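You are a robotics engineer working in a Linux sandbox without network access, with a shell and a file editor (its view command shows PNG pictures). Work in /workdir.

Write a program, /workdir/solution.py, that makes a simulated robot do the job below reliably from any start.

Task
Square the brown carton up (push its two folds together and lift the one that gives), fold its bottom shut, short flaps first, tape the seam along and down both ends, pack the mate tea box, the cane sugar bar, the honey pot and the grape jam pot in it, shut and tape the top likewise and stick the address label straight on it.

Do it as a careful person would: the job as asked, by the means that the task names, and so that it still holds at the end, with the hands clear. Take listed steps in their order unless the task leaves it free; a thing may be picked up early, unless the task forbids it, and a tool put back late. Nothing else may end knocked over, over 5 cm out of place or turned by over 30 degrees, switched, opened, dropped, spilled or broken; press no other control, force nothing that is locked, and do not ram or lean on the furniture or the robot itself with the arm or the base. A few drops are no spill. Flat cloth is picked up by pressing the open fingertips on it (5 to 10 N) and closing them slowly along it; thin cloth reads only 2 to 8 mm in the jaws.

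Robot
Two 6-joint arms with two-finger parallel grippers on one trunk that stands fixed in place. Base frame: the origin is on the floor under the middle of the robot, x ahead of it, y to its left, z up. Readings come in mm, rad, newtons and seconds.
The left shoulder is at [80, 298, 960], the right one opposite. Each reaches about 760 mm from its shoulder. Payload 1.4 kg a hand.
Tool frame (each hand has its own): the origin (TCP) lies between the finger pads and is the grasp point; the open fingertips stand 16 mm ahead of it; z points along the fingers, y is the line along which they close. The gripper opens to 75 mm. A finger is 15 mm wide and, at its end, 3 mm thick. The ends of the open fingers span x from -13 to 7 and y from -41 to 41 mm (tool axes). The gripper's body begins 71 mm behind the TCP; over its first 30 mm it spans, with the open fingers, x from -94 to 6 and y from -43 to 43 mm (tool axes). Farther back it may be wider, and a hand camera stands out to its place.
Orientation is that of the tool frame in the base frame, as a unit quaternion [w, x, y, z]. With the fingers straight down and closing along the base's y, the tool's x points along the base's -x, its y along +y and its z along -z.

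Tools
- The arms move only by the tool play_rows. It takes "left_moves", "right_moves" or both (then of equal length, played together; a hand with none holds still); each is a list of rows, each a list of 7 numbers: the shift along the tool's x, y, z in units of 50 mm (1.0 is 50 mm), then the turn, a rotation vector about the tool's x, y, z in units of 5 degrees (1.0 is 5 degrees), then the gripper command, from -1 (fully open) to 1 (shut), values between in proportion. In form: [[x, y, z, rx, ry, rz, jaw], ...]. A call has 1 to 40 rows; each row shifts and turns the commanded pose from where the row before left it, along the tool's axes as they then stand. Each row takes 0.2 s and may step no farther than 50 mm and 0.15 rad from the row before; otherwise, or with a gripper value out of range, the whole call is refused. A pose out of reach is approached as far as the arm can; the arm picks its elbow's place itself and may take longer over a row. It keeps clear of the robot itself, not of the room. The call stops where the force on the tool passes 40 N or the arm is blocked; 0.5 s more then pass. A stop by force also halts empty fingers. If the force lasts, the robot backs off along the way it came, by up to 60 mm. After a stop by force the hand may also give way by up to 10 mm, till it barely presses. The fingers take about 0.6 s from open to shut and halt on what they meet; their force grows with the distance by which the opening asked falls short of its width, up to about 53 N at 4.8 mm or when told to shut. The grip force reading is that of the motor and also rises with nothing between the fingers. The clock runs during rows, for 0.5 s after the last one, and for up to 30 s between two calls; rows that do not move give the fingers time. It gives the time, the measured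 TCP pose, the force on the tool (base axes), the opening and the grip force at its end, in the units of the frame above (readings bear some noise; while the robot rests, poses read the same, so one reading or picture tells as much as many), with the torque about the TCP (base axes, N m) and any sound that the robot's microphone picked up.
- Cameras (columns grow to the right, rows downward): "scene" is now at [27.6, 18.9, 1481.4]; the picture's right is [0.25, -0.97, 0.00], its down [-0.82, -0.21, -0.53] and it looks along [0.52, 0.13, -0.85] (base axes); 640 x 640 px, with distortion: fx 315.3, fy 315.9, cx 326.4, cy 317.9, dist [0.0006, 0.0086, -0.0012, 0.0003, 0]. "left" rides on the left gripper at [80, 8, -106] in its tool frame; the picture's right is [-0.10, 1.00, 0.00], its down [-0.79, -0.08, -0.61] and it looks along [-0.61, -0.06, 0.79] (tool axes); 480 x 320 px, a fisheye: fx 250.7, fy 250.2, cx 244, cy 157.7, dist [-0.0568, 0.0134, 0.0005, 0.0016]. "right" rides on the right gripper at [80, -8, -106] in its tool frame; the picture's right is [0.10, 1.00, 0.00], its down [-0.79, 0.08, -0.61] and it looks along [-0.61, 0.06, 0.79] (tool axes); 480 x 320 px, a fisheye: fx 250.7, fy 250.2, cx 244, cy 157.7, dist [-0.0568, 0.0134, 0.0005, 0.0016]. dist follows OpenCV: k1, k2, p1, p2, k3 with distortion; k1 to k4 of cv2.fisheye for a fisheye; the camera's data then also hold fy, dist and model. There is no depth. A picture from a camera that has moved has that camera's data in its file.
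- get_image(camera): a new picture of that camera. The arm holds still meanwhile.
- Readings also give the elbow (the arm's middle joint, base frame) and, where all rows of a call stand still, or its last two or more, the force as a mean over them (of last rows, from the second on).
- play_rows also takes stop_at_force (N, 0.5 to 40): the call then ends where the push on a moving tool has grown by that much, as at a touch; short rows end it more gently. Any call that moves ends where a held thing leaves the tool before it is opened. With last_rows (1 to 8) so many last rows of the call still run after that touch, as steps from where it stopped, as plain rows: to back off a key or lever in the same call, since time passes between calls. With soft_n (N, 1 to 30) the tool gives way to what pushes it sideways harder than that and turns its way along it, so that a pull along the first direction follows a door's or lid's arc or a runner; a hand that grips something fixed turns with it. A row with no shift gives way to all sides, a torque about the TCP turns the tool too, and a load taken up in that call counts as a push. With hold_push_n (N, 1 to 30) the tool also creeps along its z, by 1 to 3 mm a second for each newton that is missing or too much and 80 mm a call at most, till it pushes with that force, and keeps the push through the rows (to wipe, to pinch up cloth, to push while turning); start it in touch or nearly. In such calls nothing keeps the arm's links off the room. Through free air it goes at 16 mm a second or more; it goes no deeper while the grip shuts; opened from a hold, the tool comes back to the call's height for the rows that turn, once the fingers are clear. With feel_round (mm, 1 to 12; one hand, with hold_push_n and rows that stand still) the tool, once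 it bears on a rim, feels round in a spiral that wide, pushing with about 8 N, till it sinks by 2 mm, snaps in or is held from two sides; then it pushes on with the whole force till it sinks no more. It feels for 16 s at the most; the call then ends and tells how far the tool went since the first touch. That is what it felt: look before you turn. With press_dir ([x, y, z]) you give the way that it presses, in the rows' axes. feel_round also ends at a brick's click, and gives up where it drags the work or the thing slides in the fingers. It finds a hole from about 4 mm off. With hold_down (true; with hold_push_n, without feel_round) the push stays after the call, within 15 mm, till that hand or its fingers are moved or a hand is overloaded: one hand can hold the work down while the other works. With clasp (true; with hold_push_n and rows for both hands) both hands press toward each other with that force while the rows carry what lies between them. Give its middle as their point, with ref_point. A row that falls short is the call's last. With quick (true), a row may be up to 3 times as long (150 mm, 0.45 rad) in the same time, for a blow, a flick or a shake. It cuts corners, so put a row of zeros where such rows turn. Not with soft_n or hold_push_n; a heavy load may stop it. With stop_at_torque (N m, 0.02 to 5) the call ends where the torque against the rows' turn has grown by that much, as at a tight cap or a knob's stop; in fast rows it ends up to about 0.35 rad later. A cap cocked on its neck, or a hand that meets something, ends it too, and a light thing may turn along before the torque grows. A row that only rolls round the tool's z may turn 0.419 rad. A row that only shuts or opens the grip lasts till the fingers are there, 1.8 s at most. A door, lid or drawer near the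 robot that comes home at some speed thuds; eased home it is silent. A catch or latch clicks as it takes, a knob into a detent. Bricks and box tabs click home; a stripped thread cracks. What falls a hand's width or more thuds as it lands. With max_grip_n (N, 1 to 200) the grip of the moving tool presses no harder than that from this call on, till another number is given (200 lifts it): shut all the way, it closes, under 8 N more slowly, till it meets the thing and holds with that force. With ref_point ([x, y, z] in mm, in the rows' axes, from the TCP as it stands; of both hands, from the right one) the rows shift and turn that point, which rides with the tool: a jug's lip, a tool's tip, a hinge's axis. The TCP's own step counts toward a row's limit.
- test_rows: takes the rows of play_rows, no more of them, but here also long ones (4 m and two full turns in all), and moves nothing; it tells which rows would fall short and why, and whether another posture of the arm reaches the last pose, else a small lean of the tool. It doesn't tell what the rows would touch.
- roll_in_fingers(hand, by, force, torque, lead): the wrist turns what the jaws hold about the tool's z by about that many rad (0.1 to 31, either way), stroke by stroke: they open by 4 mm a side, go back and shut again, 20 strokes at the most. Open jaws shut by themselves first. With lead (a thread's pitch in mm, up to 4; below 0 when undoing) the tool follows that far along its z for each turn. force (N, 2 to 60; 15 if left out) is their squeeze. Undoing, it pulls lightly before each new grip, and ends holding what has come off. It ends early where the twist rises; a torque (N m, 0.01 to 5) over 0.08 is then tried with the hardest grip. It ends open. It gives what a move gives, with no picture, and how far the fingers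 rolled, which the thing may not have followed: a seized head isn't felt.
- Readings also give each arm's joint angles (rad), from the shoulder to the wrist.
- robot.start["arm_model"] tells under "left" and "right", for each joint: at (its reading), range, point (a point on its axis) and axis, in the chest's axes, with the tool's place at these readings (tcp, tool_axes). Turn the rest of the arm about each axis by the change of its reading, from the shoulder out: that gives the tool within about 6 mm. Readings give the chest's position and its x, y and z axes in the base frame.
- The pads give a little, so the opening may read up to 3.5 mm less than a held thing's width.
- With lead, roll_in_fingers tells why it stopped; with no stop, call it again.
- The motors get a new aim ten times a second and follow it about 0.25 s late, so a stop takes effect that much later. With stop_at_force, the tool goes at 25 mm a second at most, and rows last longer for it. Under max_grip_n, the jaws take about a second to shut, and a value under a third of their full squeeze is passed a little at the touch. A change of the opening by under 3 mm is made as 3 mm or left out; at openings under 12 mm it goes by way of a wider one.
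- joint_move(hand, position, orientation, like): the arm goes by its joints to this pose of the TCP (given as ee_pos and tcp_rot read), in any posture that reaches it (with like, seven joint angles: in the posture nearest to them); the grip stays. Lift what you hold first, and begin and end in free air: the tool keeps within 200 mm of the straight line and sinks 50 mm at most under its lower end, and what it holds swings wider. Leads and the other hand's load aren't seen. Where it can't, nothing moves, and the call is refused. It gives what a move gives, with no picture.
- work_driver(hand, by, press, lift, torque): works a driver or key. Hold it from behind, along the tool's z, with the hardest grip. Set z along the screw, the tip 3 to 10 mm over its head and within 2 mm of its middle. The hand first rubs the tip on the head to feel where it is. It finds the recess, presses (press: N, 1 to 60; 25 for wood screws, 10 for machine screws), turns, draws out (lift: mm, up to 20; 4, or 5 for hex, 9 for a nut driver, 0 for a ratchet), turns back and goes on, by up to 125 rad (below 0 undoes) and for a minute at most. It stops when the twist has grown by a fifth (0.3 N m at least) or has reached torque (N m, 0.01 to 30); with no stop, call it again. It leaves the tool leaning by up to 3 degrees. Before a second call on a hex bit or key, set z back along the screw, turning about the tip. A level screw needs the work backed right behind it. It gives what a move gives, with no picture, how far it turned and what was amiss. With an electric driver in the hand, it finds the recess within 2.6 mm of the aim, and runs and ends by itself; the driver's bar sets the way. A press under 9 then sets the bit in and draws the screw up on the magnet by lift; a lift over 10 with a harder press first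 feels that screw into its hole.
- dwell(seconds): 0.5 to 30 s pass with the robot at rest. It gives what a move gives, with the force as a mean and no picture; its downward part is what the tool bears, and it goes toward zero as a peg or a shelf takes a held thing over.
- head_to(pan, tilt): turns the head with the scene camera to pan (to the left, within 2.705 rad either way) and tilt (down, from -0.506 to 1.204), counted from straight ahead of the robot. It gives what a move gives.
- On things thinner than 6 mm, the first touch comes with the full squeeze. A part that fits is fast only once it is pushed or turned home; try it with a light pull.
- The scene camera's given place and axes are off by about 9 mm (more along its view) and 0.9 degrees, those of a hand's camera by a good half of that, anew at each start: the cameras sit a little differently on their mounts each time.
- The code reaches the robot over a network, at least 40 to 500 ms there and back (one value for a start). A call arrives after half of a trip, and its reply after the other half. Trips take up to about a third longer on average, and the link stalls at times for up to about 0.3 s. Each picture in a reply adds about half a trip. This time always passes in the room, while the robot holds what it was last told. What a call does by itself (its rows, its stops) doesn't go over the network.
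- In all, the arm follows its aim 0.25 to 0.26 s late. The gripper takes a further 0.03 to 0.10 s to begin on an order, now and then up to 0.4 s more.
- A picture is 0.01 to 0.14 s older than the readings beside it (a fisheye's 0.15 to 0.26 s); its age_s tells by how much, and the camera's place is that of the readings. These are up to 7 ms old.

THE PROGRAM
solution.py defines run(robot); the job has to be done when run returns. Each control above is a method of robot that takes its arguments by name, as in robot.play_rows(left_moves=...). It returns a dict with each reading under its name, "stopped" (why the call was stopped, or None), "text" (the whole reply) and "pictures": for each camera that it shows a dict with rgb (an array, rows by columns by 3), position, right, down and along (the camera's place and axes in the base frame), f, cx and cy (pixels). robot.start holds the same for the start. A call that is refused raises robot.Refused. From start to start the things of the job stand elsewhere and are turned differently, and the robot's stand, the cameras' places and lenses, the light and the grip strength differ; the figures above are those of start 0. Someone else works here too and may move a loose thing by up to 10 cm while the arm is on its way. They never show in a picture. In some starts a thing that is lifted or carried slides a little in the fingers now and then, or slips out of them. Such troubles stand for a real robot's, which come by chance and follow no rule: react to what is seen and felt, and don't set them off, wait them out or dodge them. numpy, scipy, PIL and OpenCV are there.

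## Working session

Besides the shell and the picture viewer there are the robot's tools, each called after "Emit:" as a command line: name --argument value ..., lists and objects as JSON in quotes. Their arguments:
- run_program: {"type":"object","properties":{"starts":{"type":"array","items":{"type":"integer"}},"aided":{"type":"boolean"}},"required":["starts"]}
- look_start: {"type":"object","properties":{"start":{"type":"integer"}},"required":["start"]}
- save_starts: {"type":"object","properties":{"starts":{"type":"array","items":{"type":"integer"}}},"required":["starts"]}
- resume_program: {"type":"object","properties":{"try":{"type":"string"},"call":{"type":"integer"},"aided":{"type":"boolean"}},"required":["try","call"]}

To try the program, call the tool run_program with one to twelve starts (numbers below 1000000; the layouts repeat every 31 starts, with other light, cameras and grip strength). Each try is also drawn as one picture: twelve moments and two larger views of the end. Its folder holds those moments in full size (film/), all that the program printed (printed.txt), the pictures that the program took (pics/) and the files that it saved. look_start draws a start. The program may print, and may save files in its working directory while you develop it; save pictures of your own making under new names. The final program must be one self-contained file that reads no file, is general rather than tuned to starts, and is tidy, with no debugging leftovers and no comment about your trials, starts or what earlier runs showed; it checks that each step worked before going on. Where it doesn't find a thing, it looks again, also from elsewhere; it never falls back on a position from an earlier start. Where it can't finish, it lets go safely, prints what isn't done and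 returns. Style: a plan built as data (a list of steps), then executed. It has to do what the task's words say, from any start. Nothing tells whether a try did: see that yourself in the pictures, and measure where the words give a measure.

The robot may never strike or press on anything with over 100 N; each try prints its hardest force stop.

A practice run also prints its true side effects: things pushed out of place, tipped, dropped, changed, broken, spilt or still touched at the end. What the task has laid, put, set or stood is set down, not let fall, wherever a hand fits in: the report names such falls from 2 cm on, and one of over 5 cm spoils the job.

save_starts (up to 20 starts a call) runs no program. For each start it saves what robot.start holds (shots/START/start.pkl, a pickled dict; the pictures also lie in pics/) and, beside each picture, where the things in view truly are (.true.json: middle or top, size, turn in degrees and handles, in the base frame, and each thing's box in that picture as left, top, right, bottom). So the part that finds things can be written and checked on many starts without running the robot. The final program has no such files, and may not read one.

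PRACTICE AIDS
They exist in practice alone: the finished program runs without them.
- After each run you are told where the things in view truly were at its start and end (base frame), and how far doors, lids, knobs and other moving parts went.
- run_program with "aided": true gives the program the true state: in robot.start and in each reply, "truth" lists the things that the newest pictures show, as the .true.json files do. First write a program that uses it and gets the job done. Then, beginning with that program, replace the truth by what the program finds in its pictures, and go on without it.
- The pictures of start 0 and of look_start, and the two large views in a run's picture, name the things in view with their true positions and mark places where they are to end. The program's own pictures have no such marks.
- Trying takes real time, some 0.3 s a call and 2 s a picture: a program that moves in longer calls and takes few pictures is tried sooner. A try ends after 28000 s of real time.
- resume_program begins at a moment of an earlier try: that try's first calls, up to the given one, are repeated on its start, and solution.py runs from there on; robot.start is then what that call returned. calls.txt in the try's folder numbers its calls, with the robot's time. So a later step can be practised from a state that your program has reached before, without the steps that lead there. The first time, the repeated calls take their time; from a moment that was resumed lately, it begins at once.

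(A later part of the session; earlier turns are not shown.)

```bash
cd /workdir; cat src/74_tape_steps.py; grep " lab" runs/112_*/out.txt | cut -c1-260
```

```text
# ---------------------------------------------------------------- steps with the tape gun

HOLDING = ((44, 1, 75), (38, 2.5, 75), (31, 4.5, 71), (23, 7.5, 64), (14, 11, 57), (5, 14, 52), (2, 15, 52))


def take_gun(job, grip, leans=(0,)):
    """Lifts the gun off the table; the hand then waits there rather than high up."""
    arms = job.arms
    path = gun_path(grip, job.poses["gun"], job.everything("gun"), leans)
    sound((path.strain,), "take the tape gun")
    arms.begin({"right": path.q[0]}, job.everything(), 56)
    arms.play({"right": path.q[1:]}, 12)
    arms.settle({"right": path.q[-1]}, 2.5)
    arms.grip(0, "right")
    if not grip.is_held(arms.opening("right")):
        raise Trouble("the fingers missed the tape gun")
    arms.load["right"], job.gun_home = grip, job.poses["gun"] if job.gun_home is None else job.gun_home
    arms.waiting = path.q[0]
    arms.play({"right": path.q[1::-1]}, 12)


def lay_gun(job, pose):
    arms, grip = job.arms, job.arms.load["right"]
    path = gun_path(grip, pose, job.everything())
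    arms.begin({"right": path.q[0]}, job.everything())
    arms.play({"right": [path.q[1], backed("right", path.q[2], -Z * 2)]}, 8)
    job.poses["gun"], arms.load["right"] = pose, None
    arms.play({"right": path.q[2]}, 6)
    arms.relax("right")
    arms.grip(56, "right")
    arms.play({"right": path.q[1::-1]}, 15)


def move_gun(job, goal):
    """Carries the lying gun to a pose, unless it lies about there."""
    def is_there():
        pose = job.locate("gun")
        return norm(pose[:2] - goal[:2]) < 25 and abs(wrap(pose[2] - goal[2])) < 12

    if not is_there():
        take_gun(job, *sound(carrying_grip(job.poses["gun"], goal, job.everything("gun")), "move the tape gun"), GUN_LEANS)
        lay_gun(job, goal)
        if not is_there():
            raise Trouble("the tape gun does not lie as it should")


def turn_gun(job):
    """Lays the gun out of the way, and so that the hand can take it the way round that taping needs."""
    pose, = sound(regrip_pose(job.poses["gun"], job.everything("gun")[1:]), "turn the tape gun")
    move_gun(job, pose)
    job.gun_ready = pose


def put_gun_aside(job):
    if job.arms.load["right"]:
        lay_gun(job, job.gun_ready)


def put_gun_back(job):
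    if carrying_grip(job.locate("gun"), job.gun_home, job.everything("gun"))[0] > 20:
        turn_gun(job)
    move_gun(job, job.gun_home)


def turn_for_taping(job):
    job.carton = job.carton.facing()
    if taping_paths(job.carton, FLOOR + job.around())[0] > 5:
        slide_to(job, *sound(taping_place(job.carton, job.around()), "tape the carton"))


def ready_gun(job):
    pose = job.locate("gun")
    if norm(pose[:2] - job.gun_ready[:2]) > 80 or effort([gun_path(TAPING_GRIP, pose, job.everything("gun"))]) > 10:
        turn_gun(job)
    take_gun(job, TAPING_GRIP)


def pressing(carton, q, down, along=0.0, aside=0.0):
    """The command under which the left hand bears on the carton's top, as far as its soft wrist can."""
    inward = unit((carton.centre - place_of("left", q)) * vec(1, 1, 0))
    command = loaded("left", q, (inward / 5 - Z) * down + carton.axes @ vec(along, aside, 0))
    return q + (command - q) * min(1, 100 / norm(place_of("left", command) - place_of("left", q)))


def hold_shut(job):
    """The left hand straddles the seam and presses both long flaps flat; gives its posture.

    The steeper flap shoves the hand aside and so gets steeper still, and therefore the hand is steered against that."""
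    arms = job.arms
    for _ in range(3):
        carton = job.carton
        _, across, _ = sound(taping_paths(carton, FLOOR + job.around()), "tape the seam")
        arms.begin({"left": across.q[0]}, job.everything(), min(FULL_OPENING, max(52, carton.seam_gap() + 24)))
        arms.play({"left": across.q[1]}, 12)
        arms.settle({"left": across.q[1]})
        arms.play({"left": across.q[2]}, 8)
        bias = np.clip((carton.upper[2] - carton.upper[3]) / 5, -3, 3)
        for high, force, opening in HOLDING:
            q = backed("left", across.q[3], carton.axes @ vec(0, bias, high - 2))
            off = (arms.tip("left") - carton.centre) @ carton.axes[:, 1] - bias
            arms.asked["left"] = min(arms.asked["left"], opening)
            arms.play({"left": pressing(carton, q, force, aside=np.clip(-0.2 * off, -0.5 - force / 6, 0.5 + force / 6))}, 6)
        job.carton = job.eyes.carton([carton.shut(86)]).folded({0: 90, 1: 90})
        off = (arms.tip("left") - job.carton.centre) @ job.carton.axes
        if min(job.carton.upper[2:]) > 70 and abs(off[1]) < 19 and off[2] < TOP + 10:
            return backed("left", across.q[3], job.carton.place(HOLD_PLACE, off[1], TOP + 2) - place_of("left", across.q[3]))
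        arms.relax("left")
        arms.shift({"left": Z * 80})
        job.look_at_carton()
    raise Trouble("the long flaps would not stay under the hand")


class Roller:
    """Rolls the gun over the carton, while the left hand may hold that against a share of the push."""

    def __init__(self, arms, carton):
        self.arms, self.carton, self.hold = arms, carton, None
        self.x = self.z = self.fed_at = None
        self.cut = False

    def to(self, x, z, pitch, push=vec(0, 0, 0)):
        arms, carton, grip = self.arms, self.carton, self.arms.load["right"]
        q = inverse("right", carton.place(x, 0, z), gun_axes(carton, pitch) @ grip.axes, grip.at)[0]
        paths = {"right": loaded("right", q, carton.axes @ push, grip.at)}
        if self.hold:
            posture, down, share = self.hold
            paths["left"] = pressing(carton, posture, down, -push[0] * share)
        arms.play(paths, 7)
        self.x, y, self.z = (arms.tip("right", grip.at) - carton.centre) @ carton.axes
        sounds = arms.sounds()
        self.fed_at, self.cut = self.x if "rip" in sounds else self.fed_at, self.cut or "snap" in sounds
        if norm(vec(self.x - x, y, self.z - z)) > 28:
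            raise Trouble("the roller left its track")
        if self.cut and (self.x > 0 or self.z > TOP - TAIL + 14):
            raise Trouble("the tape tore")

    def along_top(self, x, pitch):
        self.to(x, self.z, pitch, -Z * 9 - X)
        if self.fed_at - self.x > 70:
            raise Trouble("the tape does not stick to the top")


def sight_gun(job, posture):
    """Holds the gun upright over the carton and finds how it truly sits in the hand."""
    arms = job.arms
    arms.travel("right", posture, job.everything())
    grip, arms.load["right"] = arms.load["right"], None
    view, arms.load["right"] = job.eyes.look(), grip
    seen, shown = fit_grip(view, *arms.pose("right"), grip)
    if shown > 0.2:
        arms.load["right"] = seen


def tape_seam(job):
    """Lays one strip up the far end of the carton, along its seam and down its near end, and cuts it off."""
    arms = job.arms
    hold = hold_shut(job)
    carton = job.carton = job.carton.shut()
    stroke, _, beside = sound(taping_paths(carton, FLOOR + job.around()), "tape the seam")
    pitches, along, roller = stroke.pitches, carton.axes[:, 0], Roller(arms, carton)
    sight_gun(job, stroke.q[0])
    arms.play({"right": stroke.q[1]}, 12)
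    arms.sounds()
    roller.to(END + ROLLER - 4, TOP - TAIL, pitches[2], -X / 2)
    roller.hold = hold, 15, 1
    for force in (3, 6):
        roller.to(roller.x, TOP - TAIL, pitches[2], -X * force)
    for z in np.linspace(TOP - TAIL, TOP - 12, 4)[1:]:
        roller.to(roller.x, z, pitches[2], Z - X * 6)
    if roller.fed_at is None:
        raise Trouble("the tape did not take hold")
    edge = roller.x - 5
    roller.to(edge + 5, TOP + 1, pitches[3], -X * 1.5)
    roller.to(edge, TOP + ROLLER + 4, pitches[3] - 3, -X)
    for force in (1, 3, 5, 7):
        roller.to(edge - 16, TOP + ROLLER - 2, pitches[4], -X * force - Z)
        if roller.x < edge - 15:
            break
    roller.to(edge - 18, TOP + ROLLER - 4, pitches[4], -X / 2 - Z * 2.5)
    for x in (edge - 20, 75, 52, 30):
        roller.along_top(x, pitches[5])
    roller.hold = None
    arms.relax("left")
    arms.shift({"left": Z * 60 - along * 40})
    arms.park("left", job.everything())
    for x in (5, -20, -45, -70):
        roller.along_top(x, np.interp(x, (-END + 10, -40, 40), pitches[7:4:-1]))
    arms.travel("left", beside.q[0], job.everything(), 0)
    arms.play({"left": [beside.q[1], pressing(carton, beside.q[1], 6)]}, 8)
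    roller.hold = beside.q[1], 13, 0.5
    roller.to(-END + 14, roller.z, pitches[7], -Z * 6 - X)
    roller.to(-END - 4, roller.z + 2, pitches[8], -X - Z)
    roller.to(-END - ROLLER - 6, roller.z - 4, pitches[8], -X)
    roller.to(-END - ROLLER + 2, TOP - 16, pitches[9], -Z)
    for z, force in zip(np.linspace(TOP - 16, TOP - TAIL, 4), (4, 6, 6, 6)):
        roller.to(roller.x, z, pitches[9], X * force - Z)
    for pitch in np.arange(pitches[9] + 8, pitches[10] + 17, 6):
        roller.to(roller.x, TOP - TAIL, pitch, X * 6 - Z)
        if roller.cut:
            break
    else:
        raise Trouble("the tape was not cut")
    roller.to(roller.x - 14, TOP - TAIL, pitch)
    arms.relax(*HANDS)
    arms.shift({"left": Z * 50, "right": Z * 15 - along * 25})
    arms.travel("right", stroke.q[-1], job.everything())
    if not tape_shows(job.look_at_carton(), job.eyes.look()):
        raise Trouble("the tape does not lie all along the seam")
    job.carton = job.carton.shut()


def note_bottom_taped(job):
    """From here on the carton's upper end is the one that is still open."""
    job.carton = job.carton.half_round(0)
runs/112_start0/out.txt:#4 find label scene [635 322 -30] 0.85 [2 0 1]
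runs/112_start0/out.txt:#31 find label scene [629 327 -31] 0.75 [-4  5  0]
runs/112_start0/out.txt:#535 find label scene [629 326 -31] 0.76 [-4  4  0]
runs/112_start0/out.txt:#548 lab0 [0 23] yaw 0 tilt 33 z[22 77] C[449 -21] 148 | l[-37  26  67] F[0 0 1]
runs/112_start0/out.txt:#552 lab0 [1 24] yaw 0 tilt 33 z[4 59] C[449 -21] 148 | l[-37  26  48] F[-1  0  0]
runs/112_start0/out.txt:#555 lab0 [3 24] yaw 0 tilt 21 z[-1 37] C[449 -21] 148 | l[-40  26  27] F[0 0 0]
runs/112_start0/out.txt:#558 lab0 [3 24] yaw 0 tilt 14 z[0 26] C[449 -21] 148 | l[-42  26  16] F[0 0 0]
runs/112_start0/out.txt:#561 lab0 [2 24] yaw 0 tilt 8 z[0 21] C[449 -21] 148 | l[-44  27  10] F[-1  0  0]
runs/112_start0/out.txt:#567 lab0 [1 23] yaw 0 tilt 0 z[0 15] C[448 -19] 148 | l[-46  26   4] F[-1  0  0]
runs/112_start0/out.txt:#570 lab0 [2 23] yaw 0 tilt 0 z[0 15] C[447 -19] 148 | l[-46  26   4] F[-1  0  0] | r[34 29 21] F[0  0 -1]
runs/112_start0/out.txt:#573 lab0 [2 23] yaw 0 tilt 0 z[0 15] C[447 -19] 148 | l[-46  26   4] F[-2  0  0] | r[32 26 -2] F[0  0 -8]
runs/112_start0/out.txt:#576 lab0 [1 24] yaw 0 tilt 0 z[0 2] C[447 -19] 148 | l[-97  26  60] F[-1  0  1] | r[31 26 -2] F[0  0 -8]
runs/112_start0/out.txt:#585 lab0 [1 24] yaw 0 tilt 0 z[0 2] C[447 -19] 148 | l[36 22 19] F[2  1 -2] | r[89 -58  -4] F[ 0   0 -10]
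runs/112_start0/out.txt:#587 lab0 [1 24] yaw 0 tilt 0 z[0 2] C[447 -19] 148 | l[31 22 -6] F[1  0 -7] | r[90 -58  -4] F[ 0   0 -11]
runs/112_start0/out.txt:#589 lab0 [1 24] yaw 0 tilt 0 z[0 2] C[447 -19] 148 | l[36 24 13] F[1 0 0] | r[90 -58  -4] F[ 0   0 -11]
runs/112_start0/out.txt:#591 lab0 [1 24] yaw 0 tilt 0 z[0 2] C[447 -19] 148 | l[9 25 -6] F[1  0 -7] | r[90 -58  -4] F[ 0   0 -11]
runs/112_start0/out.txt:#593 lab0 [1 24] yaw 0 tilt 0 z[0 2] C[447 -19] 148 | l[15 23 12] F[1 0 0] | r[90 -58  -4] F[ 0   0 -11]
runs/112_start0/out.txt:#595 lab0 [1 24] yaw 0 tilt 0 z[0 2] C[447 -19] 148 | l[-14  23  -6] F[2  1 -8] | r[90 -58  -4] F[ 0   0 -11]
runs/112_start0/out.txt:#597 lab0 [1 24] yaw 0 tilt 0 z[0 2] C[447 -19] 148 | l[-7 22 12] F[1 0 0] | r[90 -58  -4] F[ 0   0 -11]
runs/112_start0/out.txt:#599 lab0 [1 24] yaw 0 tilt 0 z[0 1] C[447 -19] 148 | l[-34  24  -5] F[1  0 -7] | r[90 -58  -4] F[ 0   0 -11]
runs/112_start0/out.txt:#601 lab0 [1 24] yaw 0 tilt 0 z[0 1] C[447 -19] 148 | l[-29  24  15] F[1  0 -1] | r[90 -58  -4] F[ 0   0 -11]
runs/112_start0/out.txt:#603 lab0 [1 24] yaw 0 tilt 0 z[0 1] C[447 -19] 148 | l[-58  26  -5] F[2  0 -7] | r[90 -58  -4] F[ 0   0 -11]
runs/112_start0/out.txt:#605 lab0 [1 24] yaw 0 tilt 0 z[0 1] C[447 -19] 148 | l[-50  23  14] F[1 0 0] | r[90 -58  -4] F[ 0   0 -11]
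runs/112_start0/out.txt:#607 lab0 [1 24] yaw 0 tilt 0 z[0 1] C[447 -19] 148 | l[34 22 -7] F[1  0 -7] | r[90 -58  -4] F[ 0   0 -11]
runs/112_start0/out.txt:#609 lab0 [1 24] yaw 0 tilt 0 z[0 1] C[447 -19] 148 | l[-54  25  14] F[1 0 0] | r[90 -58  -4] F[ 0   0 -11]
runs/112_start0/out.txt:#611 lab0 [1 24] yaw 0 tilt 0 z[0 1] C[447 -19] 148 | l[34 -1 -7] F[1  0 -7] | r[90 -58  -4] F[ 0   0 -11]
runs/112_start0/out.txt:#613 lab0 [1 24] yaw 0 tilt 0 z[0 1] C[447 -19] 148 | l[-53   1  14] F[1 0 0] | r[90 -58  -4] F[ 0   0 -11]
runs/112_start0/out.txt:#615 lab0 [1 24] yaw 0 tilt 0 z[0 1] C[447 -19] 148 | l[33 43 -6] F[1  1 -7] | r[90 -58  -4] F[ 0   0 -11]
runs/112_start0/out.txt:#617 lab0 [1 24] yaw 0 tilt 0 z[0 0] C[447 -19] 148 | l[-52  47  12] F[0 0 1] | r[89 -58  -4] F[ 0   0 -11]
runs/112_start12/out.txt:#4 find label scene [583 333 -25] 0.92 [-14  -4   0]
runs/112_start12/out.txt:#31 find label scene [597 335 -25] 0.95 [0 -2  0]
runs/112_start12/out.txt:#190 find label scene [597 335 -26] 0.94 [0 -2 -1]
runs/112_start12/out.txt:#213 find label scene [597 335 -26] 0.93 [0 -2 -1]
runs/112_start12/out.txt:#617 find label scene [597 335 -26] 0.95 [0 -2 -1]
runs/112_start12/out.txt:#628 lab0 [-3 26] yaw 0 tilt 33 z[21 77] C[450 -13] 148 | l[-36  27  67] F[-3  0  1]
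runs/112_start12/out.txt:#631 lab0 [-3 26] yaw 0 tilt 33 z[2 58] C[450 -13] 148 | l[-36  27  48] F[-1  0  1]
runs/112_start12/out.txt:#634 lab0 [-1 26] yaw 0 tilt 21 z[0 38] C[450 -13] 148 | l[-39  28  28] F[0 0 0]
runs/112_start12/out.txt:#638 lab0 [-3 26] yaw 0 tilt 13 z[0 25] C[450 -13] 148 | l[-43  28  14] F[1 0 0]
runs/112_start12/out.txt:#641 lab0 [-4 26] yaw 0 tilt 6 z[0 21] C[450 -13] 148 | l[-44  26   9] F[-2  0  0]
runs/112_start12/out.txt:#647 lab0 [-4 26] yaw 0 tilt 0 z[0 15] C[449 -12] 148 | l[-46  28   3] F[-1  0 -1]
runs/112_start12/out.txt:#650 lab0 [-4 26] yaw 0 tilt 0 z[0 15] C[449 -12] 148 | l[-46  27   3] F[-1  0 -1] | r[36 26 22] F[0  0 -2]
runs/112_start12/out.txt:#653 lab0 [-4 26] yaw 0 tilt 0 z[0 15] C[449 -11] 148 | l[-46  28   3] F[-1  0 -1] | r[33 20 -7] F[0  0 -7]
runs/112_start12/out.txt:#656 lab0 [-5 26] yaw 0 tilt 0 z[0 1] C[449 -11] 148 | l[-97  27  59] F[-2  0  0] | r[32 20 -6] F[0  0 -7]
runs/112_start12/out.txt:#665 lab0 [-5 26] yaw 0 tilt 0 z[0 1] C[449 -12] 148 | l[34 27 18] F[1  0 -1] | r[91 -62  -7] F[ 0   0 -10]
runs/112_start12/out.txt:#667 lab0 [-5 25] yaw 0 tilt 0 z[0 1] C[449 -11] 148 | l[31 29 -2] F[1  0 -7] | r[92 -62  -7] F[ 0   0 -10]
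runs/112_start12/out.txt:#669 lab0 [-5 26] yaw 0 tilt 0 z[0 1] C[449 -12] 148 | l[33 28 10] F[0 0 1] | r[92 -62  -7] F[ 0   0 -10]
runs/112_start12/out.txt:#671 lab0 [-5 25] yaw 0 tilt 0 z[0 1] C[449 -11] 148 | l[9 28 -1] F[1  0 -8] | r[92 -62  -7] F[ 0   0 -10]
runs/112_start12/out.txt:#673 lab0 [-5 26] yaw 0 tilt 0 z[0 1] C[449 -12] 148 | l[11 28 12] F[0 0 1] | r[91 -62  -7] F[ 0   0 -10]
< truncated lines 263-399 >
...9] 147 | l[-39  29  47] F[5 -1 -2]
runs/112_start27/out.txt:#589 lab0 [-5 26] yaw 1 tilt 22 z[0 39] C[455 -19] 147 | l[-41  28  28] F[5 -1 -2]
runs/112_start27/out.txt:#594 lab0 [-7 26] yaw 1 tilt 12 z[0 25] C[455 -19] 147 | l[-45  29  14] F[6 -1 -3]
runs/112_start27/out.txt:#600 lab0 [-5 26] yaw 0 tilt 7 z[0 21] C[455 -19] 148 | l[-45  28   9] F[2  0 -2]
runs/112_start27/out.txt:#604 lab0 [-5 26] yaw 0 tilt 0 z[0 16] C[454 -18] 148 | l[-47  29   3] F[2  0 -3]
runs/112_start27/out.txt:#607 lab0 [-5 26] yaw 0 tilt 0 z[0 16] C[454 -18] 148 | l[-47  29   3] F[3  0 -3] | r[37 28 22] F[0  1 -2]
runs/112_start27/out.txt:#610 lab0 [-5 26] yaw 0 tilt 0 z[0 16] C[454 -18] 148 | l[-47  29   3] F[3  0 -3] | r[36 24 -5] F[0  0 -7]
runs/112_start27/out.txt:#613 lab0 [-8 26] yaw 0 tilt 0 z[0 0] C[454 -18] 148 | l[-99  29  61] F[7 -1 -3] | r[35 24 -5] F[0  0 -7]
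runs/112_start27/out.txt:#622 lab0 [-8 26] yaw 0 tilt 0 z[0 0] C[454 -18] 148 | l[28 29 20] F[0  1 -1] | r[93 -59  -6] F[ 0   1 -10]
runs/112_start27/out.txt:#624 lab0 [-8 26] yaw 0 tilt 0 z[0 0] C[454 -18] 148 | l[24 28 -4] F[0  0 -7] | r[94 -59  -7] F[ 0   1 -10]
runs/112_start27/out.txt:#626 lab0 [-8 26] yaw 0 tilt 0 z[0 0] C[454 -18] 148 | l[29 28 12] F[-1  0  1] | r[94 -59  -7] F[ 0   1 -10]
runs/112_start27/out.txt:#628 lab0 [-8 26] yaw 0 tilt 0 z[0 0] C[454 -18] 148 | l[5 28 -3] F[0  0 -6] | r[94 -59  -7] F[ 0   1 -10]
runs/112_start27/out.txt:#630 lab0 [-8 26] yaw 0 tilt 0 z[0 0] C[454 -18] 148 | l[6 29 13] F[-1  0  1] | r[94 -59  -7] F[ 0   1 -10]
runs/112_start27/out.txt:#632 lab0 [-8 26] yaw 0 tilt 0 z[0 0] C[454 -18] 148 | l[-19  28  -3] F[0  0 -7] | r[94 -59  -7] F[ 0   1 -10]
runs/112_start27/out.txt:#634 lab0 [-8 26] yaw 0 tilt 0 z[0 0] C[454 -18] 148 | l[-16  29  13] F[-1  0  1] | r[94 -59  -7] F[ 0   1 -10]
runs/112_start27/out.txt:#636 lab0 [-8 26] yaw 0 tilt 0 z[0 0] C[454 -18] 148 | l[-39  30  -2] F[0  0 -7] | r[94 -59  -7] F[ 0   1 -10]
runs/112_start27/out.txt:#638 lab0 [-8 26] yaw 0 tilt 0 z[0 0] C[454 -18] 148 | l[-36  29  13] F[-1  0  1] | r[94 -59  -7] F[ 0   1 -10]
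runs/112_start27/out.txt:#640 lab0 [-8 26] yaw 0 tilt 0 z[0 0] C[454 -18] 148 | l[-62  28  -3] F[0  0 -7] | r[94 -60  -6] F[ 0   1 -10]
runs/112_start27/out.txt:#642 lab0 [-8 26] yaw 0 tilt 0 z[0 0] C[454 -18] 148 | l[-59  30  13] F[-1  0  1] | r[94 -59  -6] F[ 0   1 -10]
runs/112_start27/out.txt:#644 lab0 [-8 26] yaw 0 tilt 0 z[0 0] C[454 -18] 148 | l[28 27 -4] F[0  0 -7] | r[94 -59  -6] F[ 0   1 -10]
runs/112_start27/out.txt:#646 lab0 [-8 26] yaw 0 tilt 0 z[0 0] C[454 -18] 148 | l[-61  29  12] F[-1  0  1] | r[94 -59  -6] F[ 0   1 -10]
runs/112_start27/out.txt:#648 lab0 [-8 26] yaw 0 tilt 0 z[0 0] C[454 -18] 148 | l[29  6 -3] F[0  0 -7] | r[94 -59  -6] F[ 0   1 -10]
runs/112_start27/out.txt:#650 lab0 [-8 26] yaw 0 tilt 0 z[0 0] C[454 -18] 148 | l[-61   7  14] F[-1  0  1] | r[94 -60  -6] F[ 0   1 -10]
runs/112_start27/out.txt:#652 lab0 [-8 26] yaw 0 tilt 0 z[0 0] C[454 -18] 148 | l[25 51 -4] F[1  0 -7] | r[94 -59  -6] F[ 0   1 -10]
runs/112_start27/out.txt:#654 lab0 [-8 26] yaw 0 tilt 0 z[0 1] C[454 -18] 148 | l[-62  52  12] F[-1  0  1] | r[94 -59  -6] F[ 0   1 -10]
runs/112_start28/out.txt:#4 find label scene [733 334  33] 0.82 [16 11  0]
runs/112_start28/out.txt:#31 find label scene [719 326  33] 0.87 [2 3 0]
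runs/112_start28/out.txt:#56 find label scene [719 326  33] 0.88 [2 3 0]
runs/112_start28/out.txt:#259 find label scene [719 326  33] 0.89 [2 3 0]
runs/112_start28/out.txt:#261 find label scene [719 326  33] 0.89 [2 3 0]
runs/112_start28/out.txt:#263 find label scene [719 326  33] 0.89 [2 3 0]
runs/112_start28/out.txt:#265 find label scene [719 326  33] 0.89 [2 3 0]
runs/112_start29/out.txt:#4 find label scene [573 156 -23] 0.95 [-9 -7  1]
runs/112_start29/out.txt:#31 find label scene [582 165 -23] 0.90 [0 2 1]
runs/112_start29/out.txt:#227 find label scene [582 165 -23] 0.86 [0 2 1]
runs/112_start29/out.txt:#280 find label scene [582 165 -23] 0.86 [0 2 1]
runs/112_start29/out.txt:#333 find label scene [582 165 -23] 0.86 [0 2 1]
runs/112_start29/out.txt:#386 find label scene [582 165 -23] 0.87 [0 2 1]
runs/112_start30/out.txt:#4 find label scene [648 190 -20] 0.53 [13 15  0]
runs/112_start30/out.txt:#31 find label scene [635 178 -19] 0.83 [0 3 1]
runs/112_start30/out.txt:#540 find label scene [635 178 -20] 0.82 [0 3 0]
runs/112_start30/out.txt:#554 lab0 [-1 23] yaw 0 tilt 32 z[19 74] C[449 -45] 146 | l[-34  26  64] F[-6  2  2]
runs/112_start30/out.txt:#558 lab0 [-3 24] yaw 0 tilt 31 z[0 53] C[449 -45] 146 | l[-36  26  43] F[-4  1  1]
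runs/112_start30/out.txt:#562 lab0 [1 24] yaw 0 tilt 18 z[-1 33] C[449 -45] 146 | l[-38  26  22] F[-4  1  1]
runs/112_start30/out.txt:#566 lab0 [-1 24] yaw 0 tilt 9 z[0 21] C[449 -45] 146 | l[-41  26  10] F[-4  1  1]
runs/112_start30/out.txt:#572 lab0 [-1 24] yaw 0 tilt 1 z[0 16] C[447 -43] 146 | l[-43  26   4] F[-5  1  2]
runs/112_start30/out.txt:#578 lab0 [-1 24] yaw 0 tilt 0 z[0 15] C[446 -42] 146 | l[-45  27   3] F[-3  1  0]
runs/112_start30/out.txt:#581 lab0 [-1 24] yaw 0 tilt 0 z[0 15] C[446 -42] 146 | l[-45  27   3] F[-3  1  0] | r[35 24 23] F[0  1 -3]
runs/112_start30/out.txt:#585 lab0 [-1 25] yaw 0 tilt 0 z[0 15] C[446 -43] 146 | l[-45  27   3] F[-3  1  0] | r[33 21 -5] F[0  0 -7]
runs/112_start30/out.txt:#588 lab0 [-2 24] yaw 0 tilt 0 z[0 0] C[446 -42] 146 | l[-92  25  58] F[-12   2   4] | r[33 21 -5] F[0  0 -7]
runs/112_start30/out.txt:#597 lab0 [-2 25] yaw 0 tilt 0 z[0 0] C[446 -43] 146 | l[36 22 15] F[0 0 0] | r[90 -62  -6] F[ 0   0 -10]
runs/112_start30/out.txt:#599 lab0 [-2 24] yaw 0 tilt 0 z[0 0] C[446 -42] 146 | l[33 23 -5] F[0  0 -7] | r[90 -63  -6] F[ 0   0 -10]
runs/112_start30/out.txt:#601 lab0 [-2 24] yaw 0 tilt 0 z[0 0] C[446 -42] 146 | l[37 25 10] F[-1  0  1] | r[91 -63  -6] F[ 0   0 -10]
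runs/112_start30/out.txt:#603 lab0 [-2 24] yaw 0 tilt 0 z[0 0] C[446 -42] 146 | l[12 25 -5] F[0  0 -6] | r[90 -63  -6] F[ 0   0 -10]
runs/112_start30/out.txt:#605 lab0 [-2 24] yaw 0 tilt 0 z[0 0] C[446 -42] 146 | l[16 24  8] F[-1  0  2] | r[90 -63  -6] F[ 0   0 -10]
runs/112_start30/out.txt:#607 lab0 [-2 24] yaw 0 tilt 0 z[0 0] C[446 -42] 146 | l[-11  24  -4] F[0  0 -7] | r[90 -63  -6] F[ 0   0 -10]
runs/112_start30/out.txt:#609 lab0 [-2 24] yaw 0 tilt 0 z[0 0] C[446 -42] 146 | l[-7 25  8] F[-2  0  3] | r[90 -63  -6] F[ 0   0 -10]
runs/112_start30/out.txt:#611 lab0 [-2 24] yaw 0 tilt 0 z[0 0] C[446 -42] 146 | l[-32  23  -4] F[0  0 -6] | r[90 -63  -6] F[ 0   0 -10]
runs/112_start30/out.txt:#613 lab0 [-2 24] yaw 0 tilt 0 z[0 0] C[446 -42] 146 | l[-30  24  10] F[-1  0  1] | r[90 -63  -6] F[ 0   0 -10]
runs/112_start30/out.txt:#615 lab0 [-2 24] yaw 0 tilt 0 z[0 0] C[446 -42] 146 | l[-53  23  -4] F[-1  0 -6] | r[90 -63  -6] F[ 0   0 -10]
runs/112_start30/out.txt:#617 lab0 [-2 24] yaw 0 tilt 0 z[0 0] C[446 -42] 146 | l[-52  24   9] F[-2 -1  2] | r[90 -63  -6] F[ 0   0 -10]
runs/112_start30/out.txt:#619 lab0 [-2 24] yaw 0 tilt 0 z[0 0] C[446 -42] 146 | l[35 23 -6] F[0  0 -6] | r[90 -63  -6] F[ 0   0 -10]
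runs/112_start30/out.txt:#621 lab0 [-2 24] yaw 0 tilt 0 z[0 0] C[446 -42] 146 | l[-55  24   8] F[-2  0  2] | r[90 -63  -6] F[ 0   0 -11]
runs/112_start30/out.txt:#623 lab0 [-2 24] yaw 0 tilt 0 z[0 0] C[446 -42] 146 | l[35  3 -6] F[0  0 -6] | r[90 -63  -6] F[ 0   0 -10]
runs/112_start30/out.txt:#625 lab0 [-2 24] yaw 0 tilt 0 z[0 0] C[446 -42] 146 | l[-52   1   9] F[-2  0  2] | r[90 -63  -6] F[ 0   0 -10]
runs/112_start30/out.txt:#627 lab0 [-2 24] yaw 0 tilt 0 z[0 0] C[446 -42] 146 | l[35 46 -6] F[0  0 -6] | r[90 -63  -6] F[ 0   0 -10]
runs/112_start30/out.txt:#629 lab0 [-2 24] yaw 0 tilt 0 z[0 0] C[446 -42] 146 | l[-55  46   9] F[-1  0  2] | r[90 -63  -6] F[ 0   0 -10]
runs/112_start4/out.txt:#4 find label scene [486 217  22] 0.89 [0 22  0]
runs/112_start4/out.txt:#31 find label scene [485 197  22] 0.89 [-1  2  0]
runs/112_start4/out.txt:#622 find label scene [485 197  22] 0.88 [-1  2  0]
runs/112_start4/out.txt:#634 lab0 [-11  21] yaw -1 tilt 32 z[19 80] C[452 -44] 148 | l[-40  31  65] F[7  0 -3]
runs/112_start4/out.txt:#638 lab0 [-10  22] yaw 0 tilt 32 z[0 61] C[452 -44] 148 | l[-40  31  45] F[6  0 -2]
runs/112_start4/out.txt:#642 lab0 [-5 22] yaw 0 tilt 22 z[0 42] C[452 -44] 148 | l[-41  31  26] F[4  0 -3]
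runs/112_start4/out.txt:#647 lab0 [-8 23] yaw -1 tilt 12 z[0 27] C[452 -44] 148 | l[-45  33  11] F[5  0 -3]
runs/112_start4/out.txt:#653 lab0 [-10  23] yaw -1 tilt 7 z[0 21] C[452 -44] 148 | l[-48  34   4] F[4  0 -3]
runs/112_start4/out.txt:#658 lab0 [-8 22] yaw -2 tilt 7 z[0 20] C[451 -43] 149 | l[-48  33   2] F[2  0 -4]
runs/112_start4/out.txt:#661 lab0 [-9 23] yaw -2 tilt 6 z[0 20] C[451 -43] 149 | l[-48  33   2] F[3  0 -4] | r[36 30 19] F[1  0 -1]
runs/112_start4/out.txt:#664 lab0 [-9 23] yaw -2 tilt 6 z[0 20] C[451 -43] 149 | l[-48  33   2] F[3  0 -4] | r[33 26 -3] F[0  0 -7]
runs/112_start4/out.txt:#667 lab0 [-10  23] yaw -2 tilt 6 z[0 5] C[451 -43] 149 | l[-98  46  58] F[6  0 -4] | r[33 26 -3] F[0  0 -7]
runs/112_start4/out.txt:#676 lab0 [-10  23] yaw -2 tilt 6 z[0 6] C[451 -43] 149 | l[28 25 17] F[-1  0  0] | r[92 -58  -6] F[ 0   0 -10]
runs/112_start4/out.txt:#678 lab0 [-10  23] yaw -2 tilt 6 z[0 5] C[451 -43] 149 | l[27 25 -4] F[-1  0 -6] | r[92 -58  -6] F[ 0   0 -10]
runs/112_start4/out.txt:#680 lab0 [-10  23] yaw -2 tilt 6 z[0 6] C[451 -43] 149 | l[28 26  8] F[-2  0  2] | r[92 -58  -6] F[ 0   0 -10]
runs/112_start4/out.txt:#682 lab0 [-10  23] yaw -2 tilt 6 z[0 5] C[451 -43] 149 | l[5 27 -4] F[-1  0 -6] | r[92 -58  -6] F[ 0   0 -10]
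runs/112_start4/out.txt:#684 lab0 [-10  23] yaw -2 tilt 6 z[0 6] C[451 -43] 149 | l[6 26  9] F[-1  0  1] | r[92 -58  -6] F[ 0   0 -10]
runs/112_start4/out.txt:#686 lab0 [-10  23] yaw -2 tilt 6 z[0 5] C[451 -43] 149 | l[-17  25  -4] F[0  0 -7] | r[92 -58  -6] F[ 0   0 -10]
runs/112_start4/out.txt:#688 lab0 [-10  23] yaw -2 tilt 6 z[0 6] C[451 -43] 149 | l[-16  27   9] F[-1  0  1] | r[92 -58  -6] F[ 0   0 -10]
runs/112_start4/out.txt:#690 lab0 [-10  23] yaw -2 tilt 6 z[0 5] C[451 -43] 149 | l[-39  27  -3] F[-1  0 -7] | r[92 -58  -6] F[ 0   0 -10]
runs/112_start4/out.txt:#692 lab0 [-10  23] yaw -2 tilt 6 z[0 6] C[451 -43] 149 | l[-39  27  10] F[-1  0  1] | r[92 -58  -6] F[ 0   0 -10]
runs/112_start4/out.txt:#694 lab0 [-10  23] yaw -2 tilt 6 z[0 5] C[451 -43] 149 | l[-60  28  -3] F[-1  0 -6] | r[92 -58  -6] F[ 0   0 -10]
runs/112_start4/out.txt:#696 lab0 [-10  23] yaw -2 tilt 6 z[0 6] C[451 -43] 149 | l[-61  29  10] F[-1  0  1] | r[92 -58  -6] F[ 0   0 -10]
runs/112_start4/out.txt:#698 lab0 [-10  23] yaw -2 tilt 6 z[0 5] C[451 -43] 149 | l[28 23 -5] F[-1  0 -7] | r[92 -58  -6] F[ 0   0 -10]
runs/112_start4/out.txt:#700 lab0 [-10  23] yaw -2 tilt 6 z[0 5] C[451 -43] 149 | l[-62  28  10] F[-1  0  1] | r[92 -58  -6] F[ 0   0 -10]
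runs/112_start4/out.txt:#702 lab0 [-10  23] yaw -2 tilt 6 z[0 5] C[451 -43] 149 | l[27  0 -7] F[-1  0 -6] | r[92 -58  -6] F[ 0   0 -10]
runs/112_start4/out.txt:#704 lab0 [-10  23] yaw -2 tilt 6 z[0 5] C[451 -43] 149 | l[-63   6  10] F[-1  0  0] | r[92 -58  -6] F[ 0   0 -10]
runs/112_start4/out.txt:#706 lab0 [-10  23] yaw -2 tilt 6 z[0 5] C[451 -43] 149 | l[28 45 -5] F[0  0 -7] | r[92 -58  -6] F[ 0   0 -10]
runs/112_start4/out.txt:#708 lab0 [-22  24] yaw 4 tilt 0 z[0 0] C[443 -44] 152 | l[-61  52  10] F[-1  0  1] | r[89 -56  -6] F[ 0   0 -10]
runs/112_start9/out.txt:#4 find label scene [686 258 -12] 0.94 [-7 -9  1]
runs/112_start9/out.txt:#31 find label scene [692 270 -12] 0.94 [-1  3  1]
runs/112_start9/out.txt:#100 find label scene [692 270 -12] 0.94 [-1  3  1]
runs/112_start9/out.txt:#565 find label scene [692 270 -12] 0.95 [-1  3  1]
runs/112_start9/out.txt:#576 lab0 [-2 26] yaw -1 tilt 32 z[22 77] C[506 -29] 155 | l[-38  30  68] F[5 -1 -1]
runs/112_start9/out.txt:#580 lab0 [-3 26] yaw 0 tilt 33 z[2 59] C[506 -29] 155 | l[-38  30  49] F[4 -1 -1]
runs/112_start9/out.txt:#585 lab0 [1 25] yaw -1 tilt 22 z[0 40] C[506 -29] 155 | l[-39  30  30] F[4 -1 -1]
runs/112_start9/out.txt:#588 lab0 [-1 25] yaw -1 tilt 12 z[0 25] C[506 -29] 155 | l[-44  30  15] F[5 -1 -2]
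runs/112_start9/out.txt:#594 lab0 [-2 24] yaw 0 tilt 5 z[0 20] C[506 -28] 155 | l[-45  30   9] F[3 -1 -2]
runs/112_start9/out.txt:#599 lab0 [-2 24] yaw 0 tilt 0 z[0 16] C[506 -28] 155 | l[-46  30   5] F[2  0 -2]
runs/112_start9/out.txt:#602 lab0 [-3 23] yaw -1 tilt 0 z[0 16] C[506 -28] 155 | l[-46  29   5] F[2  0 -2] | r[34 25 10] F[0 0 1]
runs/112_start9/out.txt:#605 lab0 [-3 23] yaw -1 tilt 0 z[0 16] C[506 -28] 155 | l[-46  29   5] F[2  0 -2] | r[31 24 -7] F[0  0 -7]
runs/112_start9/out.txt:#608 lab0 [-4 24] yaw -1 tilt 0 z[0 0] C[506 -28] 155 | l[-96  29  60] F[3  0 -1] | r[30 25 -7] F[0  0 -7]
runs/112_start9/out.txt:#617 lab0 [-3 24] yaw -1 tilt 0 z[0 0] C[505 -28] 155 | l[35 26 19] F[1 1 0] | r[85 -60  -5] F[ 0   0 -11]
runs/112_start9/out.txt:#619 lab0 [-3 24] yaw -1 tilt 0 z[0 0] C[505 -28] 155 | l[29 26 -6] F[1  1 -7] | r[85 -59  -5] F[ 0   0 -11]
runs/112_start9/out.txt:#621 lab0 [-3 24] yaw -1 tilt 0 z[0 0] C[505 -28] 155 | l[34 26 12] F[0 0 1] | r[85 -59  -5] F[ 0   0 -11]
runs/112_start9/out.txt:#623 lab0 [-3 24] yaw -1 tilt 0 z[0 0] C[505 -28] 155 | l[8 29 -5] F[0  0 -6] | r[85 -59  -5] F[ 0   0 -11]
runs/112_start9/out.txt:#625 lab0 [-3 24] yaw -1 tilt 0 z[0 0] C[505 -28] 155 | l[13 27 12] F[0 0 1] | r[85 -59  -5] F[ 0   0 -11]
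runs/112_start9/out.txt:#627 lab0 [-3 24] yaw -1 tilt 0 z[0 0] C[505 -28] 155 | l[-15  27  -5] F[1  1 -7] | r[85 -59  -5] F[ 0   0 -11]
runs/112_start9/out.txt:#629 lab0 [-3 24] yaw -1 tilt 0 z[0 0] C[505 -28] 155 | l[-11  27  13] F[0 0 0] | r[85 -59  -5] F[ 0   0 -11]
runs/112_start9/out.txt:#631 lab0 [-3 24] yaw -1 tilt 0 z[0 0] C[505 -28] 155 | l[-36  28  -5] F[1  0 -6] | r[85 -59  -5] F[ 0   0 -11]
runs/112_start9/out.txt:#633 lab0 [-3 24] yaw -1 tilt 0 z[0 0] C[505 -28] 155 | l[-32  28  11] F[-1  0  1] | r[85 -59  -5] F[ 0   0 -11]
runs/112_start9/out.txt:#635 lab0 [-3 24] yaw -1 tilt 0 z[0 0] C[505 -28] 155 | l[-57  28  -4] F[0  0 -6] | r[85 -59  -5] F[ 0   0 -11]
runs/112_start9/out.txt:#637 lab0 [-3 24] yaw -1 tilt 0 z[0 0] C[505 -28] 155 | l[-55  27  12] F[-1  0  1] | r[85 -59  -5] F[ 0   0 -11]
runs/112_start9/out.txt:#639 lab0 [-3 24] yaw -1 tilt 0 z[0 0] C[505 -28] 155 | l[31 26 -6] F[1  1 -7] | r[85 -59  -5] F[ 0   0 -11]
runs/112_start9/out.txt:#641 lab0 [-3 24] yaw -1 tilt 0 z[0 0] C[505 -28] 155 | l[-56  29  12] F[-1  0  2] | r[85 -59  -5] F[ 0   0 -11]
runs/112_start9/out.txt:#643 lab0 [-3 24] yaw -1 tilt 0 z[0 0] C[505 -28] 155 | l[32  3 -5] F[1  0 -7] | r[85 -59  -5] F[ 0   0 -11]
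runs/112_start9/out.txt:#645 lab0 [-3 24] yaw -1 tilt 0 z[0 0] C[505 -28] 155 | l[-57   5  13] F[0 0 1] | r[85 -59  -5] F[ 0   0 -11]
runs/112_start9/out.txt:#647 lab0 [-3 24] yaw -1 tilt 0 z[0 0] C[505 -28] 155 | l[31 48 -6] F[2  1 -7] | r[85 -59  -5] F[ 0   0 -11]
runs/112_start9/out.txt:#649 lab0 [-3 24] yaw -1 tilt 0 z[0 1] C[505 -28] 155 | l[-56  50  12] F[0 0 1] | r[85 -59  -5] F[ 0   0 -11]
```

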